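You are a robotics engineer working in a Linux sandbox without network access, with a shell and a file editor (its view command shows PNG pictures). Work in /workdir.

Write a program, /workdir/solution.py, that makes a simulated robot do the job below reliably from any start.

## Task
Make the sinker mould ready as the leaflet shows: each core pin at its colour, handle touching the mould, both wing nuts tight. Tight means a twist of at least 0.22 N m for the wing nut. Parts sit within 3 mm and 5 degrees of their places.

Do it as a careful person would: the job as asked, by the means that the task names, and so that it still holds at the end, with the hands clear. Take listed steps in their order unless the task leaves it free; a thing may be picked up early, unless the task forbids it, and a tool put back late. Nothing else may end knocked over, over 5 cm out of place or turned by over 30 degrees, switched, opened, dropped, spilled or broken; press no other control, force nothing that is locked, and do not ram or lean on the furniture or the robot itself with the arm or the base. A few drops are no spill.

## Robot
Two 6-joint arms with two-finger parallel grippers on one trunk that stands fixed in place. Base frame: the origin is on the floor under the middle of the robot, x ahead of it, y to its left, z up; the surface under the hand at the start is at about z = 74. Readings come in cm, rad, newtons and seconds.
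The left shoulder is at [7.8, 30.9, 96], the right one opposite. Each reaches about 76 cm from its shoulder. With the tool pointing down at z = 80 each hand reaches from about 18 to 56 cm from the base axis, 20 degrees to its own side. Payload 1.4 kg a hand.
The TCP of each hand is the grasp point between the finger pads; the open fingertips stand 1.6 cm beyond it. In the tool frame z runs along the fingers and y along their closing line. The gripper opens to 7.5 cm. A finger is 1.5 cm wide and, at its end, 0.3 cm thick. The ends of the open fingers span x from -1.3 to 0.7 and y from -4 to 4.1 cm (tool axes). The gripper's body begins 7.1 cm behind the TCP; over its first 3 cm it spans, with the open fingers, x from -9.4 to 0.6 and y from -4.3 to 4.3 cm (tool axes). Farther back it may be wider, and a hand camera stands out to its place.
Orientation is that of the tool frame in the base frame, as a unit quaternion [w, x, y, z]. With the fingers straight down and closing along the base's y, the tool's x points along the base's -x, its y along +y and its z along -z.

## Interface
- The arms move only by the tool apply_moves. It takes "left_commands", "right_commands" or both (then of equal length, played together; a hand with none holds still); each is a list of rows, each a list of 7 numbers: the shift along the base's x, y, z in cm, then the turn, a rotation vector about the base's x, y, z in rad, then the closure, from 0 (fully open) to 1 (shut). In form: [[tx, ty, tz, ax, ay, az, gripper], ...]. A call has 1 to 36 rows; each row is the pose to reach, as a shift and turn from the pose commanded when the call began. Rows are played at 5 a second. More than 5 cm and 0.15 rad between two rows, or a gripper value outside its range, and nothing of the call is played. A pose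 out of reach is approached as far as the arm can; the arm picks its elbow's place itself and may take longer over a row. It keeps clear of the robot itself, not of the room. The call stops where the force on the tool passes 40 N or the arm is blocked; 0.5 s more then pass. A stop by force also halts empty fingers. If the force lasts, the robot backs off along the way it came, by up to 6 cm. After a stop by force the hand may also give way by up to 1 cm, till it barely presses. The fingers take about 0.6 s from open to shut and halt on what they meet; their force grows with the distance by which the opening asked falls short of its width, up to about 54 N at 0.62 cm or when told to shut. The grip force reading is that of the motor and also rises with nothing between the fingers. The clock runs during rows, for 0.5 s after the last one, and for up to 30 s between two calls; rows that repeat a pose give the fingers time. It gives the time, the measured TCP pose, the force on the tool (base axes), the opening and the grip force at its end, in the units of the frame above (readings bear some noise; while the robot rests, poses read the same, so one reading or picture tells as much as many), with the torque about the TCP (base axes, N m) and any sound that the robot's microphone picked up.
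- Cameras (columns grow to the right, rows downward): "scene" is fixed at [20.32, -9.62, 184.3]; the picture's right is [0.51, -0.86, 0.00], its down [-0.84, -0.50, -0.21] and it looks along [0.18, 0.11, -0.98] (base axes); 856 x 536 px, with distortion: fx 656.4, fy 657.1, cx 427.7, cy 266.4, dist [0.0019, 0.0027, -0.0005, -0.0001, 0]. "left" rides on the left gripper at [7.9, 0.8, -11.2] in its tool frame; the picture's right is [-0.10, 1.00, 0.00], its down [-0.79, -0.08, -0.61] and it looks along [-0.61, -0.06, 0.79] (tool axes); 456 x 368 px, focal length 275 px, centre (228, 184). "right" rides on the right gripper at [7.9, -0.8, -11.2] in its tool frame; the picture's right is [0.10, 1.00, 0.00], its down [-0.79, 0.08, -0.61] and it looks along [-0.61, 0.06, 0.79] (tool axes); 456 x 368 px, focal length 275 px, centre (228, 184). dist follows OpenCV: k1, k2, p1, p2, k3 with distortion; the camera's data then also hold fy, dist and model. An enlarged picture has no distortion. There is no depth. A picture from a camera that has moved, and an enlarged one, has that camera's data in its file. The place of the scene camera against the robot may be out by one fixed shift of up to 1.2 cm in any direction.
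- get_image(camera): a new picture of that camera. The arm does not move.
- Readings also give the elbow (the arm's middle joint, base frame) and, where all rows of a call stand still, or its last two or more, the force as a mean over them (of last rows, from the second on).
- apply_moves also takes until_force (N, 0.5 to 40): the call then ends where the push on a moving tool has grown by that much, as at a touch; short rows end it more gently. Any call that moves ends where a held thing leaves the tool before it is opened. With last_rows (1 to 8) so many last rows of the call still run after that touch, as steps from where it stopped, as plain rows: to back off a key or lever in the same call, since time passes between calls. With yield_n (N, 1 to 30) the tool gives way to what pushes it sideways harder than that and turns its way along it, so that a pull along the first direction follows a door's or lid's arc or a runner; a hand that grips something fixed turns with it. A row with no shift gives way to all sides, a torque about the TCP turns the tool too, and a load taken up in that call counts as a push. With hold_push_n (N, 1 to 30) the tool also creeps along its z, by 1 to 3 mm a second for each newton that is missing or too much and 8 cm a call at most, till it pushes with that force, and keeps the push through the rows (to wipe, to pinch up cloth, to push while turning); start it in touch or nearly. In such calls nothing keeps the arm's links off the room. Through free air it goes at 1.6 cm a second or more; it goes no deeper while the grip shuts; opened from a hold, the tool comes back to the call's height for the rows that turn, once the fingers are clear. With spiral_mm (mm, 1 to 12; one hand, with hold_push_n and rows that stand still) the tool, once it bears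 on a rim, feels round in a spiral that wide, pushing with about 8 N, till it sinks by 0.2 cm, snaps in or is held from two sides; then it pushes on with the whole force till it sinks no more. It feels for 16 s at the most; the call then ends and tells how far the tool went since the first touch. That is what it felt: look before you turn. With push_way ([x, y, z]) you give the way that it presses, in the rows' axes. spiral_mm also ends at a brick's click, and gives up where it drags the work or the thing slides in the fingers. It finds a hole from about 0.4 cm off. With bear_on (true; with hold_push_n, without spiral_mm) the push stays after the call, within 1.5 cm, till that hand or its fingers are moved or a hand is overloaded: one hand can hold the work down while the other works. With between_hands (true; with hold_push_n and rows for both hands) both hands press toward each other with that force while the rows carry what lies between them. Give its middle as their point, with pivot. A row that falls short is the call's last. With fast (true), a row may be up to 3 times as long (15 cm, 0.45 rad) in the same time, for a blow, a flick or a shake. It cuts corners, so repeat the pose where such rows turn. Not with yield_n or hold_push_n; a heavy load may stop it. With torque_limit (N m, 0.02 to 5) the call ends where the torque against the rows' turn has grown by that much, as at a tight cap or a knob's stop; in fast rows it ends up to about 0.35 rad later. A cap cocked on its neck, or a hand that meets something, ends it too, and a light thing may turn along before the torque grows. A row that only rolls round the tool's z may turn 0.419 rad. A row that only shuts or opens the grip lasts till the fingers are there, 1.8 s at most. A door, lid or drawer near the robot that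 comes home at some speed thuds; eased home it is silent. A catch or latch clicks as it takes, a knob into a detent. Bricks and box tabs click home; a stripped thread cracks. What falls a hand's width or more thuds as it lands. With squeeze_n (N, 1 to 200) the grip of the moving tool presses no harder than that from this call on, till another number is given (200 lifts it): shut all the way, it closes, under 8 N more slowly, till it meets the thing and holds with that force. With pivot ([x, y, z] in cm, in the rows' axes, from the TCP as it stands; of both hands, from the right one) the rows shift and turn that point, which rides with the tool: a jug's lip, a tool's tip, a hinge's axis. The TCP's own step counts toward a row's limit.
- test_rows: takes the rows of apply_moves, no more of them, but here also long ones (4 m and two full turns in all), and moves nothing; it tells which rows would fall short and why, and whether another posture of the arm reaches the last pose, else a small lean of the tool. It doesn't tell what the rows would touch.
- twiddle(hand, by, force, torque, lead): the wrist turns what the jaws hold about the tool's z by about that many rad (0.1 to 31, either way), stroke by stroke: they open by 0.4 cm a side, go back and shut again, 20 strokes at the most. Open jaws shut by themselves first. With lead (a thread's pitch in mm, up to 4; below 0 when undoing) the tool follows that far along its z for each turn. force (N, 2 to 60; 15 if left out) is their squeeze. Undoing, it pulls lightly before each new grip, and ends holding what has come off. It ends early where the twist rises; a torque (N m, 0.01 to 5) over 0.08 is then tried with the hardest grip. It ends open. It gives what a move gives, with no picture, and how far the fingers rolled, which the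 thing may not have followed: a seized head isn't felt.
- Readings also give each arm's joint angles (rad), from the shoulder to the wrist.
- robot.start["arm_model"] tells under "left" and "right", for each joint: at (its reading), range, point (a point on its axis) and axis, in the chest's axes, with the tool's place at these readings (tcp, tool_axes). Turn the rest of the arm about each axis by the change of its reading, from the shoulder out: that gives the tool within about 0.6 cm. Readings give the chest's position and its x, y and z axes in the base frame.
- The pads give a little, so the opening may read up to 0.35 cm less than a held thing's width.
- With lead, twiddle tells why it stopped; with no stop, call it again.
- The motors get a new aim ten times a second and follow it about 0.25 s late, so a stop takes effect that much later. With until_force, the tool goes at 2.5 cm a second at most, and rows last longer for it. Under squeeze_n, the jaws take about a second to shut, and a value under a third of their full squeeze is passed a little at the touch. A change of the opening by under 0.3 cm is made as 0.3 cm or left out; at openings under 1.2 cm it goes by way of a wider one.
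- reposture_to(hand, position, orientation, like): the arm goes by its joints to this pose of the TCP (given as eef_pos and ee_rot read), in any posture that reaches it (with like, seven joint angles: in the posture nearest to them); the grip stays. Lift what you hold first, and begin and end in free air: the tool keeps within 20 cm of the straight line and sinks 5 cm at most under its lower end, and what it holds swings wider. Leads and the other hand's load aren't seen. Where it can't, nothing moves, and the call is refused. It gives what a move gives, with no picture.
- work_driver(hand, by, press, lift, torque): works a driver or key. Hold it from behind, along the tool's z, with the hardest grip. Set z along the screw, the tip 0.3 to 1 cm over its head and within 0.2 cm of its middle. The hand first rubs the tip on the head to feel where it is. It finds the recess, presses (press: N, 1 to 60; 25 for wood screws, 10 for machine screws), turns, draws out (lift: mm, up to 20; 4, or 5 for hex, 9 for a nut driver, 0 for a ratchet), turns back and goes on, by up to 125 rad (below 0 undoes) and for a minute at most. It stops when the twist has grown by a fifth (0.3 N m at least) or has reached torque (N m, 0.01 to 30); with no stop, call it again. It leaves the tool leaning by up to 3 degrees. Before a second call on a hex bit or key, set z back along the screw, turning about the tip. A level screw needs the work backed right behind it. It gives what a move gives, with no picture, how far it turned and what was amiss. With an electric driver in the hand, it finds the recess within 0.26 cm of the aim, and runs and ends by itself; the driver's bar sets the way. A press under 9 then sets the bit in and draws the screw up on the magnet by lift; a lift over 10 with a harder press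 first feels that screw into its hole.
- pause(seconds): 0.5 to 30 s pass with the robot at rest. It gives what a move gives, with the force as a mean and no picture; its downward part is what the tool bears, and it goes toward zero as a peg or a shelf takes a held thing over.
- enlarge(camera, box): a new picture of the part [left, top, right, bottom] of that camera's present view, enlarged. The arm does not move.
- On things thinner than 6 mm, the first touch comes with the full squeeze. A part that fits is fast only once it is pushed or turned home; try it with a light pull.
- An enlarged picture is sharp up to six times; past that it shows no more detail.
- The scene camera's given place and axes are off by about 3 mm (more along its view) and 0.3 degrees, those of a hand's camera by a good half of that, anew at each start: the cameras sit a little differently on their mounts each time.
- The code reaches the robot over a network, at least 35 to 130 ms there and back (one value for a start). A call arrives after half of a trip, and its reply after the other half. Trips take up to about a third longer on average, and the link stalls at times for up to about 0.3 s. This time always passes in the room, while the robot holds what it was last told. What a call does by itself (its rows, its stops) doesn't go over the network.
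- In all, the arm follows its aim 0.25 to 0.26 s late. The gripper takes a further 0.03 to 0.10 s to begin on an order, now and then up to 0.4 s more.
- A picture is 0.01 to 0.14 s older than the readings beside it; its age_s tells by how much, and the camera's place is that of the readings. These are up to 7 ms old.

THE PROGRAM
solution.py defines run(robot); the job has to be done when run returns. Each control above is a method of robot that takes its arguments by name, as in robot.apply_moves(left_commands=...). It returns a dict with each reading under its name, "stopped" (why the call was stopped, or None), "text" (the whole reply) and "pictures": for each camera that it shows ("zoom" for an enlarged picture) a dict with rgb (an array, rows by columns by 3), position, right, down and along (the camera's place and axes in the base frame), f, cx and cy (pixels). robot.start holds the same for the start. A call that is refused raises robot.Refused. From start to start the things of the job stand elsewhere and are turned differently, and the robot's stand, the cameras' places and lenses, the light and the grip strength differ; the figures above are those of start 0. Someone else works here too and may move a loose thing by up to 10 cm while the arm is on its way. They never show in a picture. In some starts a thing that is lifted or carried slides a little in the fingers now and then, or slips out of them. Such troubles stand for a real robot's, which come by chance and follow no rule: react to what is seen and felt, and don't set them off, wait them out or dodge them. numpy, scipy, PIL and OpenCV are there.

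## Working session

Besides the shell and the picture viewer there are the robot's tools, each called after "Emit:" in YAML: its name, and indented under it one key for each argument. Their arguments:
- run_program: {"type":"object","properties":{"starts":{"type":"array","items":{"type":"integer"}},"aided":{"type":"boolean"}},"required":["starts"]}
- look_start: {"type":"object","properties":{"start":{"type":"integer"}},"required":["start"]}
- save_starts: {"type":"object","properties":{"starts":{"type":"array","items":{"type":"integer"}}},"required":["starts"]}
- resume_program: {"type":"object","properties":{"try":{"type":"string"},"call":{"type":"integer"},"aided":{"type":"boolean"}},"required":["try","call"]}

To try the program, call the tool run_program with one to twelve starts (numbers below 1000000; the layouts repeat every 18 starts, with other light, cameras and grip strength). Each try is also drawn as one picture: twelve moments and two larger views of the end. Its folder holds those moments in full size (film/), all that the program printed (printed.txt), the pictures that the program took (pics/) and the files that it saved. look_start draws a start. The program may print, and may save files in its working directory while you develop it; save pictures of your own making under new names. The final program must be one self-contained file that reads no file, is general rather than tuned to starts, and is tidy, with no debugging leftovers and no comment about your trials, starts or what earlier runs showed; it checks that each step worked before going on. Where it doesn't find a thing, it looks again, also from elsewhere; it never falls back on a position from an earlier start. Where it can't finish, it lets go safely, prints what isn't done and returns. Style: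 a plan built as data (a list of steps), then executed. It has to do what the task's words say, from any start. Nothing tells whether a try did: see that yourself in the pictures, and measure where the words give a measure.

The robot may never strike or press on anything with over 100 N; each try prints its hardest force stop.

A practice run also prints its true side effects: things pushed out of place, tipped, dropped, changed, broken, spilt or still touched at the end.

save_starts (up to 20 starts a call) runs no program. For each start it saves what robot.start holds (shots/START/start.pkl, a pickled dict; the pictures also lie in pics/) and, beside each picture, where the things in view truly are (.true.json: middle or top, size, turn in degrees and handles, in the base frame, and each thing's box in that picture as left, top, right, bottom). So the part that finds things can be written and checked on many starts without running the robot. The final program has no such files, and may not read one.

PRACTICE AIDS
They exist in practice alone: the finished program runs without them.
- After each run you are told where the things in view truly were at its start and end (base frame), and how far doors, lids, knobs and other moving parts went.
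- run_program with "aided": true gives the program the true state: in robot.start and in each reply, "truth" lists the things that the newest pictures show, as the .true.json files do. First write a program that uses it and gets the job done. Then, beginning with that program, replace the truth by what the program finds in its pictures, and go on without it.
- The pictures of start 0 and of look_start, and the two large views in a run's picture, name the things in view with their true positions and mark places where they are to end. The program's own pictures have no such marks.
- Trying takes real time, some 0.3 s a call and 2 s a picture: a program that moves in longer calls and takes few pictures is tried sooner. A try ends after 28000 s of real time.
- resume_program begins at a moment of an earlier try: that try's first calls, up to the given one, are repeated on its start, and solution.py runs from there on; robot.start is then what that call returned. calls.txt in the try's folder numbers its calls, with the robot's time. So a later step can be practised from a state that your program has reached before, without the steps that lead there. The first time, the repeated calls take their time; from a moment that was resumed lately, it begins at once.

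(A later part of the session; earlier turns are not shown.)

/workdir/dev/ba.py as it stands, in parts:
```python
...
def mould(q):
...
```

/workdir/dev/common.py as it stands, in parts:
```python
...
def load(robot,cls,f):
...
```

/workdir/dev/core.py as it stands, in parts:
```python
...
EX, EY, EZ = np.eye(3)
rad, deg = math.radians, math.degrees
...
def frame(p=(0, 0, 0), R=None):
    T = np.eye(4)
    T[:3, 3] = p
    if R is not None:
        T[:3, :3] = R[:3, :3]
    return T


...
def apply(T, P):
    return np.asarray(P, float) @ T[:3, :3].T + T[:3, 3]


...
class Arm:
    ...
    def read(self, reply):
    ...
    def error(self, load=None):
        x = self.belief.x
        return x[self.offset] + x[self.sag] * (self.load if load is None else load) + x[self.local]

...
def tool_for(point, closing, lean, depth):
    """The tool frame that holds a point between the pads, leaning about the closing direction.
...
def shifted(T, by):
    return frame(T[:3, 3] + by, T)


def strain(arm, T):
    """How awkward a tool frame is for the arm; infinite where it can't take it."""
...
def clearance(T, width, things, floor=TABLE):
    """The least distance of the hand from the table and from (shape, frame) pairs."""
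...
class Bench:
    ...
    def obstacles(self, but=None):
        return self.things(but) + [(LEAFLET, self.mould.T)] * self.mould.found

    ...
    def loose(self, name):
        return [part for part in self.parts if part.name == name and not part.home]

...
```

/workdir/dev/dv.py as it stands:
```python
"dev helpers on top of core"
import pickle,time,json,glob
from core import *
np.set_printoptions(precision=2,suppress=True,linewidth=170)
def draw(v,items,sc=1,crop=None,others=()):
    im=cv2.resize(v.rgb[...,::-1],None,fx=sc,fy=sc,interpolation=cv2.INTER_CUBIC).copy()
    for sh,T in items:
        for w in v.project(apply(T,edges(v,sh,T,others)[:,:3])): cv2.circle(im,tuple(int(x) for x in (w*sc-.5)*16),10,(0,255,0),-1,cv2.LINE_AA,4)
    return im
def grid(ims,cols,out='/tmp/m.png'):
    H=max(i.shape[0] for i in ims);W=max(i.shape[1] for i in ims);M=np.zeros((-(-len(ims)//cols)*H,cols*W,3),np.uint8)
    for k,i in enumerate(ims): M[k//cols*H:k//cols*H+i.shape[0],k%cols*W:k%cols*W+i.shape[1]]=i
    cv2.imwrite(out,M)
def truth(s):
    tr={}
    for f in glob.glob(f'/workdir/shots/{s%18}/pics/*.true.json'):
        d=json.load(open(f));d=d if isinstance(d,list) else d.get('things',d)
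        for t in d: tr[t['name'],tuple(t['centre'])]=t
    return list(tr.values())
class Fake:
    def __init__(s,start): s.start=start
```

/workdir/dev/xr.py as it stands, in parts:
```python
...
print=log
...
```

View /tmp/m.png

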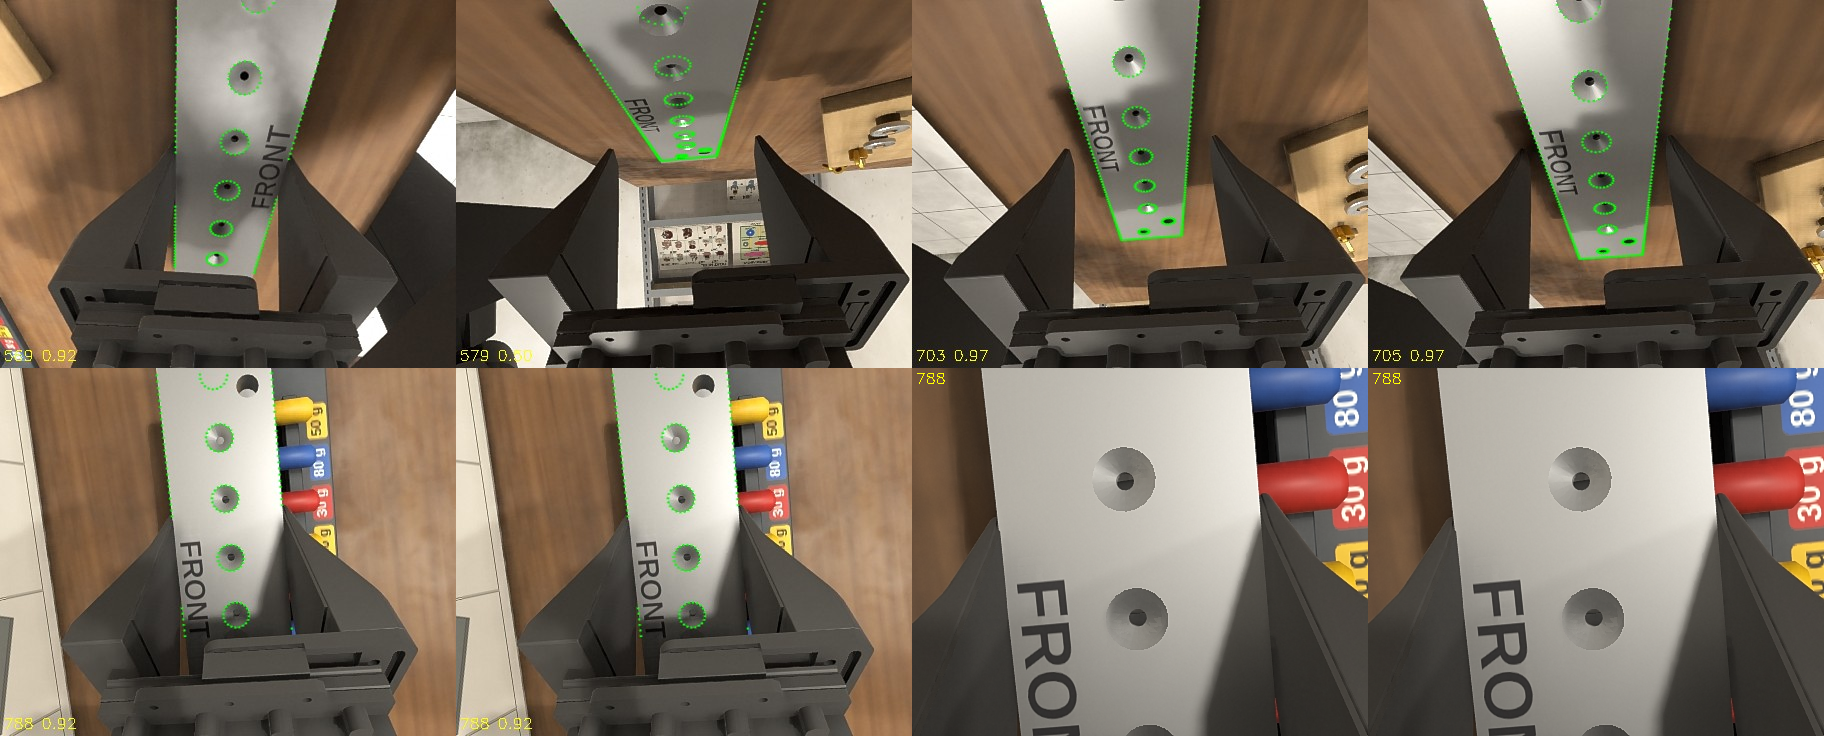

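```bash
cd /workdir/dev; cat t6.py; cat > ck.py <<'E'
"ck.get(run,call) -> Job from a checkpoint, with the current core.py"
import glob,pickle,os,tempfile,__main__
os.chdir(tempfile.mkdtemp())
exec(open('/workdir/dev/core.py').read(),__main__.__dict__);exec(open('/workdir/dev/common.py').read(),__main__.__dict__)
class Fake:
    start=None
    class Refused(Exception):pass
def get(run,call):return __main__.load(Fake(),__main__.Job,glob.glob(f'/workdir/runs/{run}*')[0]+f'/ck{call}.pkl')
E
cat > t.py <<'E'
import ck
B=ck.get('027_start8',493);top=B.loose('top')[0];print(B.mould.T[:3,3],[np.degrees(a.error()) for a in B.arms.values()])
things=B.obstacles(top)
for rise,x in((.6,0),(1.2,0),(1.8,0),(1.2,-3)):
  pose=B.mould.T@frame((0,0,rise));print('rise',rise,'x',x)
  for h,arm in B.arms.items():
    for p in top.kind.pinches:
        c=pose[:3,:3]@p.closing;row=[]
        for lean in(-42,-35,-25,-12,0,8,16,24,30,36,42,46):
            T=tool_for(apply(pose,p.point+x*EX),c,rad(lean),p.depths[0]);s=strain(arm,T)+strain(arm,shifted(T,2.1*EZ))*0
            if s<99:row.append(f'{lean}:{s:.1f}/{clearance(T,p.width+.8,things):.2f}')
        if row:print(' ',h,f'{deg(math.asin(c[2]*np.sign(c[0]))):.0f}',' '.join(row))
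E
./r t.py
```

```text
from dv import *
import sys
def setup(s):
    B=Hands(Fake(pickle.load(open('../shots/0/start.pkl','rb'))));tr=truth(s);g=lambda n:[t for t in tr if t['name']==n]
    miss=[]
    for f,n,off in((B.mould,'sinker mould',2.1),(B.pin_board,'pin board',0),(B.clamp_board,'clamp board',0)):
        t=(g(n) or [dict(centre={13:(59,19),16:(47,25),17:(51,27),15:(56,30)}[s],yaw=-90)])[0];f.forget(flat(*t['centre'][:2],f.z,rad(t['yaw']))@frame((0,off,0)));f.found=True
    for sl,c in zip(SLOTS,['yellow','red','blue','blue','yellow','red']):B.add_part(c+' pin',B.pin_board.T@sl,np.eye(6))
    B.add_part('top',B.clamp_board.T@TOP_REST,np.eye(6))
    for at in WASHER_PEGS:B.add_part('washer',B.clamp_board.T@frame(at),np.eye(6))
    for t in g('brass dowel'):B.add_part('dowel',frame(t['centre'],rot(EZ*rad(t['yaw']))@rot(EX*rad(t['tilt']))),np.eye(6))
    for t in g('wing nut'):
        R=rot(EZ*rad(t['yaw']))@rot(EX*rad(t['tilt']));T=frame(vec(*t['centre'])-R[:,2]*.95,R);lo=apply(T,NUT.points)[:,2].min()
        B.add_part('nut',shifted(T,max(0,74-lo)*EZ),np.eye(6))
    return B
if __name__=='__main__':
  for s in map(int,sys.argv[1:]):
    B=setup(s);M=B.mould.T;out=[];t0=time.time()
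    steps=[('dowel',frame(HOLES[k]+.6*EZ),-.8) for k in SIDE]+[(c+' pin',frame((x,-2.8,0),turn_between(EZ,EY)),0) for x,c in zip(GROOVES,'blue red yellow red blue yellow'.split())]+[('top',frame(.8*EZ),-.8)]+[('washer',frame(STUDS[k]+2.6*EZ),-1) for k in SIDE]+[('nut',frame(STUDS[k]+2.5*EZ),0) for k in SIDE]
    for n,seat,dz in steps:
        seats=[M@seat@S for S in(SPINS if n=='nut' else KINDS[n].alike)];o=n.split()[-1][0].upper()+':'
        if not B.loose(n):out.append(o+'?');continue
        try:
            for k in range(4):
                p,r=B.plan_route(n,seats);m=r.move;T=m.goal@inv(p.T)@m.pick
                o+=f"{m.arm.hand[0]}{m.cost:.0f}({deg(tilt_of(m.pick@FLIP)):.0f},{deg(tilt_of(T@FLIP)):.0f})"+('t' if m.width>4 and n=='nut' else '')
                if r.stop is None:break
                p.put(p.anchor,r.stop,p.spread);o+='>'
        except Trouble as e:o+='FAIL';p=B.loose(n)[0]
        p.put(B.mould,shifted(M@seat,dz*EZ),p.spread);p.home=True;out.append(o)
    print(s,' '.join(out),f'{time.time()-t0:.0f}s',flush=True)
[57.02  4.26 77.  ] [array([-0.48,  0.16, -0.46, -0.63,  1.57, -1.67]), array([-0.13, -0.22, -0.37, -0.54, -0.46,  1.45])]
rise 0.6 x 0
  left -0 -42:3.9/-0.20 -35:3.7/0.12
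  left 0 46:4.5/0.70
  left 8 -42:2.9/-0.42 -35:2.2/-0.30 -25:1.5/-0.13 -12:1.4/-0.02
  left 8 24:1.9/0.14 30:1.6/0.18 36:1.8/0.25 42:2.3/0.31 46:2.7/0.31
  left 14 -42:2.9/-0.52 -35:2.3/-0.35 -25:1.6/-0.19 -12:1.1/-0.06 0:1.1/-0.05
  left 14 16:0.7/-0.02 24:0.9/0.00 30:1.3/0.07 36:1.8/0.16 42:2.3/0.25 46:2.7/0.25
  left 19 -42:3.0/-0.69 -35:2.4/-0.61 -25:1.7/-0.56 -12:1.3/-0.53 0:1.3/-0.37
  left 19 0:1.8/-0.38 8:0.5/-0.24 16:0.7/-0.13 24:1.0/-0.10 30:1.4/-0.08 36:1.8/-0.08 42:2.4/-0.10 46:2.8/-0.17
  left 24 -42:3.1/-0.65 -35:2.5/-0.61 -25:1.8/-0.67 -12:1.4/-0.63 0:1.4/-0.68
  left 24 0:0.7/-0.67 8:0.6/-0.55 16:0.8/-0.38 24:1.2/-0.27 30:1.5/-0.24 36:2.0/-0.29 42:2.5/-0.41 46:2.9/-0.49
  left 29 -42:3.2/-0.73 -35:2.6/-0.68 -25:2.0/-0.65 -12:1.6/-0.65 0:1.7/-0.61
  left 29 -12:2.2/-0.65 0:0.9/-0.61 8:0.9/-0.64 16:1.0/-0.66 24:1.3/-0.60 30:1.7/-0.60 36:2.1/-0.60 42:2.6/-0.63 46:3.0/-0.65
  right 8 42:2.3/0.31 46:2.4/0.31
  right 14 30:1.9/0.08 36:1.5/0.16 42:2.0/0.26 46:2.3/0.24
  right 19 24:1.5/-0.09 30:1.2/-0.07 36:1.5/-0.07 42:2.0/-0.11 46:2.4/-0.17
  right 24 16:2.0/-0.37 24:1.0/-0.27 30:1.3/-0.24 36:1.7/-0.30 42:2.1/-0.42 46:2.5/-0.49
  right 29 16:1.1/-0.65 24:1.2/-0.60 30:1.5/-0.60 36:1.8/-0.60 42:2.2/-0.62 46:2.6/-0.64
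rise 1.2 x 0
  left -0 -42:3.9/-0.15 -35:3.8/0.21
  left 8 -42:2.9/-0.08 -35:2.2/0.25 -25:1.5/0.39 -12:1.4/0.43
  left 8 24:2.0/0.58 30:1.6/0.61 36:1.8/0.61 42:2.3/0.61 46:2.7/0.61
  left 14 -42:2.9/0.06 -35:2.3/0.19 -25:1.6/0.35 -12:1.1/0.35 0:1.2/0.33
  left 14 16:0.8/0.37 24:0.9/0.46 30:1.3/0.55 36:1.8/0.55 42:2.3/0.55 46:2.7/0.55
  left 19 -42:3.0/-0.47 -35:2.4/-0.33 -25:1.7/-0.17 -12:1.3/-0.06 0:1.3/-0.01
  left 19 0:1.9/-0.02 8:0.6/0.06 16:0.7/0.10 24:1.0/0.12 30:1.4/0.12 36:1.8/0.12 42:2.4/0.12 46:2.8/0.12
  left 24 -42:3.1/-0.52 -35:2.5/-0.54 -25:1.8/-0.50 -12:1.4/-0.43 0:1.4/-0.33
  left 24 0:0.7/-0.34 8:0.6/-0.24 16:0.8/-0.24 24:1.2/-0.24 30:1.5/-0.24 36:2.0/-0.24 42:2.5/-0.24 46:2.9/-0.24
  left 29 -42:3.2/-0.73 -35:2.6/-0.61 -25:2.0/-0.61 -12:1.6/-0.61 0:1.7/-0.60
  left 29 -12:2.2/-0.61 0:0.9/-0.60 8:0.9/-0.60 16:1.0/-0.60 24:1.3/-0.60 30:1.7/-0.60 36:2.1/-0.60 42:2.6/-0.60 46:3.0/-0.60
  right 8 42:2.3/0.61 46:2.4/0.61
  right 14 30:2.0/0.55 36:1.5/0.55 42:2.0/0.55 46:2.3/0.55
  right 19 24:1.5/0.12 30:1.2/0.12 36:1.5/0.12 42:2.0/0.12 46:2.4/0.12
  right 24 16:2.1/-0.24 24:1.0/-0.24 30:1.3/-0.24 36:1.7/-0.24 42:2.1/-0.24 46:2.5/-0.24
  right 29 16:1.1/-0.60 24:1.2/-0.60 30:1.5/-0.60 36:1.8/-0.60 42:2.2/-0.60 46:2.6/-0.60
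rise 1.8 x 0
  left -0 -42:3.9/0.13 -35:3.8/0.49
  left 8 -42:2.9/0.03 -35:2.2/0.41 -25:1.5/0.92 -12:1.5/0.89
  left 8 24:2.2/0.98 30:1.7/1.05 36:1.8/1.12 42:2.3/1.18 46:2.7/1.19
  left 14 -42:2.9/0.19 -35:2.3/0.53 -25:1.6/0.88 -12:1.1/0.85 0:1.2/0.74
  left 14 16:0.8/0.90 24:0.9/1.01 30:1.3/1.08 36:1.8/1.12 42:2.3/1.13 46:2.7/1.14
  left 19 -42:3.0/0.07 -35:2.4/0.24 -25:1.7/0.37 -12:1.3/0.41 0:1.3/0.37
  left 19 8:0.6/0.40 16:0.7/0.49 24:1.0/0.56 30:1.4/0.63 36:1.8/0.63 42:2.4/0.63 46:2.8/0.63
  left 24 -42:3.1/-0.33 -35:2.5/-0.21 -25:1.8/-0.06 -12:1.4/0.05 0:1.4/0.06
  left 24 0:0.7/0.05 8:0.6/0.10 16:0.8/0.10 24:1.2/0.14 30:1.5/0.15 36:2.0/0.15 42:2.5/0.15 46:2.9/0.15
  left 29 -42:3.2/-0.33 -35:2.6/-0.30 -25:2.0/-0.28 -12:1.6/-0.28 0:1.7/-0.27
  left 29 -12:2.3/-0.28 0:0.9/-0.27 8:0.9/-0.27 16:1.0/-0.27 24:1.3/-0.27 30:1.7/-0.27 36:2.1/-0.27 42:2.6/-0.27 46:3.0/-0.27
  right 8 42:2.4/1.18 46:2.4/1.19
  right 14 30:2.1/1.07 36:1.6/1.11 42:2.0/1.13 46:2.3/1.14
  right 19 24:1.6/0.57 30:1.2/0.63 36:1.5/0.63 42:2.0/0.63 46:2.4/0.63
  right 24 16:2.2/0.11 24:1.0/0.14 30:1.3/0.15 36:1.7/0.15 42:2.1/0.15 46:2.5/0.15
  right 29 16:1.1/-0.27 24:1.2/-0.27 30:1.5/-0.27 36:1.8/-0.27 42:2.2/-0.27 46:2.6/-0.27
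rise 1.2 x -3
  left -0 -42:3.8/0.86 -35:3.4/1.00
  left 0 46:4.3/1.28
  left 8 -42:2.8/0.14 -35:2.1/0.27 -25:1.4/0.39 -12:1.0/0.42 0:1.8/0.36
  left 8 24:1.3/0.58 30:1.4/0.61 36:1.8/0.61 42:2.4/0.61 46:2.8/0.61
  left 14 -42:2.8/0.07 -35:2.2/0.19 -25:1.5/0.35 -12:1.0/0.34 0:1.0/0.32 8:1.3/0.33
  left 14 8:0.7/0.32 16:0.6/0.36 24:1.0/0.46 30:1.4/0.55 36:1.8/0.55 42:2.4/0.55 46:2.8/0.55
  left 19 -42:2.9/-0.46 -35:2.3/-0.33 -25:1.6/-0.17 -12:1.2/-0.06 0:1.2/-0.02 8:1.4/0.06
  left 19 0:0.6/-0.03 8:0.5/0.05 16:0.7/0.09 24:1.1/0.11 30:1.4/0.12 36:1.9/0.12 42:2.5/0.12 46:2.9/0.12
  left 24 -42:3.1/-0.52 -35:2.4/-0.54 -25:1.8/-0.51 -12:1.3/-0.44 0:1.3/-0.34 8:1.6/-0.24
  left 24 -12:1.8/-0.45 0:0.6/-0.35 8:0.7/-0.24 16:0.9/-0.24 24:1.2/-0.24 30:1.6/-0.24 36:2.0/-0.24 42:2.6/-0.24 46:3.0/-0.24
  left 29 -42:3.2/-0.61 -35:2.6/-0.61 -25:2.0/-0.61 -12:1.5/-0.61 0:1.5/-0.60 8:1.8/-0.60
  left 29 -12:1.1/-0.61 0:0.9/-0.60 8:0.9/-0.60 16:1.1/-0.60 24:1.4/-0.60 30:1.7/-0.60 36:2.2/-0.60 42:2.7/-0.60 46:3.1/-0.60
  right 8 46:3.1/-0.71
  right 14 36:2.7/0.55 42:2.1/0.23 46:2.3/-0.68
  right 19 30:2.2/0.12 36:1.6/0.12 42:2.0/-0.09 46:2.3/-0.68
  right 24 24:2.1/-0.24 30:1.3/-0.24 36:1.6/-0.24 42:2.1/-0.24 46:2.4/-0.56
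  right 29 24:1.3/-0.60 30:1.4/-0.60 36:1.8/-0.60 42:2.2/-0.60 46:2.5/-0.60
```

```bash
cd /workdir; wc -l dev/p*.py; ls
```

```text
    17 dev/p00_head.py
    84 dev/p10_geom.py
    57 dev/p20_arm.py
   257 dev/p30_vision.py
   138 dev/p40_shapes.py
   284 dev/p50_cell.py
   201 dev/p60_find.py
   258 dev/p70_parts.py
   348 dev/p80_work.py
   247 dev/p90_hands.py
   109 dev/p92_nuts.py
   229 dev/p95_job.py
    12 dev/pc.py
     9 dev/pl.py
    47 dev/pm.py
  2297 total
dev
pics
runs
shots
solution.py
start0
```

```bash
cd /workdir/dev; cat p00_head.py p10_geom.py p20_arm.py
```

```text
"""Makes the sinker mould ready as its leaflet shows: dowels, core pins, top, washers, wing nuts.

The hand cameras fit models of the things to their edges. The same fits correct the arms' joint readings, and
friction in the joints is met with short pulses. Lengths are in cm, angles in rad unless marked."""

import contextlib
import copy
import functools
import itertools
import math
from collections import Counter, namedtuple

import cv2
import numpy as np
from scipy.spatial import ConvexHull
from scipy.spatial.transform import Rotation

import math

import cv2
import numpy as np

# ---------------------------------------------------------------- geometry

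EX, EY, EZ = np.eye(3)
rad, deg = math.radians, math.degrees


def vec(*a):
    return np.array(a, float)


def norm(v):
    return float(np.linalg.norm(v))


def unit(v):
    v = np.asarray(v, float)
    return v / np.maximum(np.linalg.norm(v, axis=-1, keepdims=True), 1e-12)


def rot(v):
    """Rotation matrix of a rotation vector."""
    return cv2.Rodrigues(np.asarray(v, float))[0]


def rotvec(R):
    """Rotation vector of a rotation matrix."""
    w = vec(R[2, 1] - R[1, 2], R[0, 2] - R[2, 0], R[1, 0] - R[0, 1]) / 2
    s, c = norm(w), (np.trace(R[:3, :3]) - 1) / 2
    if c < -0.9:
        return cv2.Rodrigues(np.ascontiguousarray(R[:3, :3]))[0].ravel()
    return w * (math.atan2(s, c) / s if s > 1e-12 else 1.0)


def frame(p=(0, 0, 0), R=None):
    T = np.eye(4)
    T[:3, 3] = p
    if R is not None:
        T[:3, :3] = R[:3, :3]
    return T


def inv(T):
    return frame(-T[:3, :3].T @ T[:3, 3], T[:3, :3].T)


def apply(T, P):
    return np.asarray(P, float) @ T[:3, :3].T + T[:3, 3]


def flat(x, y, z, yaw):
    return frame((x, y, z), rot(EZ * yaw))


def yaw_of(T):
    return math.atan2(T[1, 0], T[0, 0])


def tilt_of(T):
    return math.acos(np.clip(T[2, 2], -1, 1))


def wrap(a, period=2 * math.pi):
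    return (a + period / 2) % period - period / 2


def nudge(T, d):
    """T shifted by d[:3] and turned by d[3:] about its own origin, both in the outer frame's axes."""
    return frame(T[:3, 3] + d[:3], rot(d[3:]) @ T[:3, :3])


def gap(A, B):
    """The nudge that takes B to A."""
    return np.r_[A[:3, 3] - B[:3, 3], rotvec(A[:3, :3] @ B[:3, :3].T)]


def turn_between(a, b):
    """Smallest rotation that takes direction a to direction b."""
    w = np.cross(a, b)
    return rot(unit(w) * math.atan2(norm(w), float(np.dot(a, b))))
# ---------------------------------------------------------------- arm kinematics

DOWN = np.diag([-1.0, 1.0, -1.0])
SIDE = {'left': 1, 'right': -1}
UPPER, FORE, WRIST, TOOL = 26.4, vec(24.5, 0, 6), 7.4, vec(4.4, 0, 16.63)


def shoulder(hand):
    return vec(6, 30 * SIDE[hand], 96)


def forward(hand, q):
    """Tool frame and the six joint axes (point, direction) for joint angles q."""
    p, R, axes = shoulder(hand), np.eye(3), []
    links = ((vec(0, 0, 0), EZ), (vec(2, 0, 0), EY), (UPPER * EZ, EY), (FORE, EY), (-WRIST * EZ, EX), (vec(0, 0, 0), -EZ))
    for angle, (link, axis) in zip(q, links):
        p = p + R @ link
        axes.append((p, R @ axis))
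        R = R @ rot(axis * angle)
    R = R @ DOWN
    return frame(p + R @ TOOL, R), axes


def inverse(hand, T):
    """Joint angles for a tool frame, and the stretch of the arm in cm (51.6 when straight)."""
    W = T[:3, 3] - T[:3, :3] @ TOOL - shoulder(hand)
    swing = math.atan2(W[1], W[0])
    Q = rot(-EZ * swing) @ T[:3, :3]
    pitch, side = math.atan2(Q[0, 2], -Q[2, 2]), math.asin(np.clip(Q[1, 2], -1, 1))
    r, h = math.hypot(W[0], W[1]) - 2 - WRIST * math.sin(pitch), W[2] + WRIST * math.cos(pitch)
    span, fore = math.hypot(r, h), norm(FORE)
    up = math.atan2(h, r) + math.acos(np.clip((UPPER ** 2 + span ** 2 - fore ** 2) / (2 * UPPER * span), -1, 1))
    rise = math.atan2(h - UPPER * math.sin(up), r - UPPER * math.cos(up)) - math.atan2(FORE[2], FORE[0])
    Q = (rot(-EY * pitch) @ rot(EX * side) @ DOWN).T @ Q
    q2 = math.pi / 2 - up
    return vec(swing, q2, -rise - q2, rise - pitch, side, math.atan2(Q[1, 0], Q[0, 0])), span


def jacobian(hand, q):
    T, axes = forward(hand, q)
    return np.array([np.r_[np.cross(a, T[:3, 3] - p), a] for p, a in axes]).T


def gravity(hand, q, payload):
    """Rough torques of the arm's weight on the joints, in N m."""
    T, axes = forward(hand, q)
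    p = [point for point, _ in axes]
    masses = (((p[1] + p[2]) / 2, 1.2, 1), ((p[2] + p[3]) / 2, 1.0, 2), ((p[3] + p[4]) / 2, 0.45, 3), (p[4], 0.35, 4),
              (apply(T, (-4.4, 0, -10)), 0.75, 5), (T[:3, 3], payload, 5))
    moments = [sum(m * (at - point) for at, m, link in masses if link >= j) for j, point in enumerate(p)]
    return np.array([0.0981 * (m[0] * a[1] - m[1] * a[0]) for m, (_, a) in zip(moments, axes)])


def posed(hand, x, y, z, heading=0.0, lean=0.0, roll=0.0):
    """A tool frame from a place (y counts to the hand's own side) and three angles in degrees."""
    s = SIDE[hand]
    return frame((x, s * y, z), rot(EZ * rad(s * heading)) @ rot(-EY * rad(lean)) @ rot(EZ * rad(s * roll)) @ DOWN)
```

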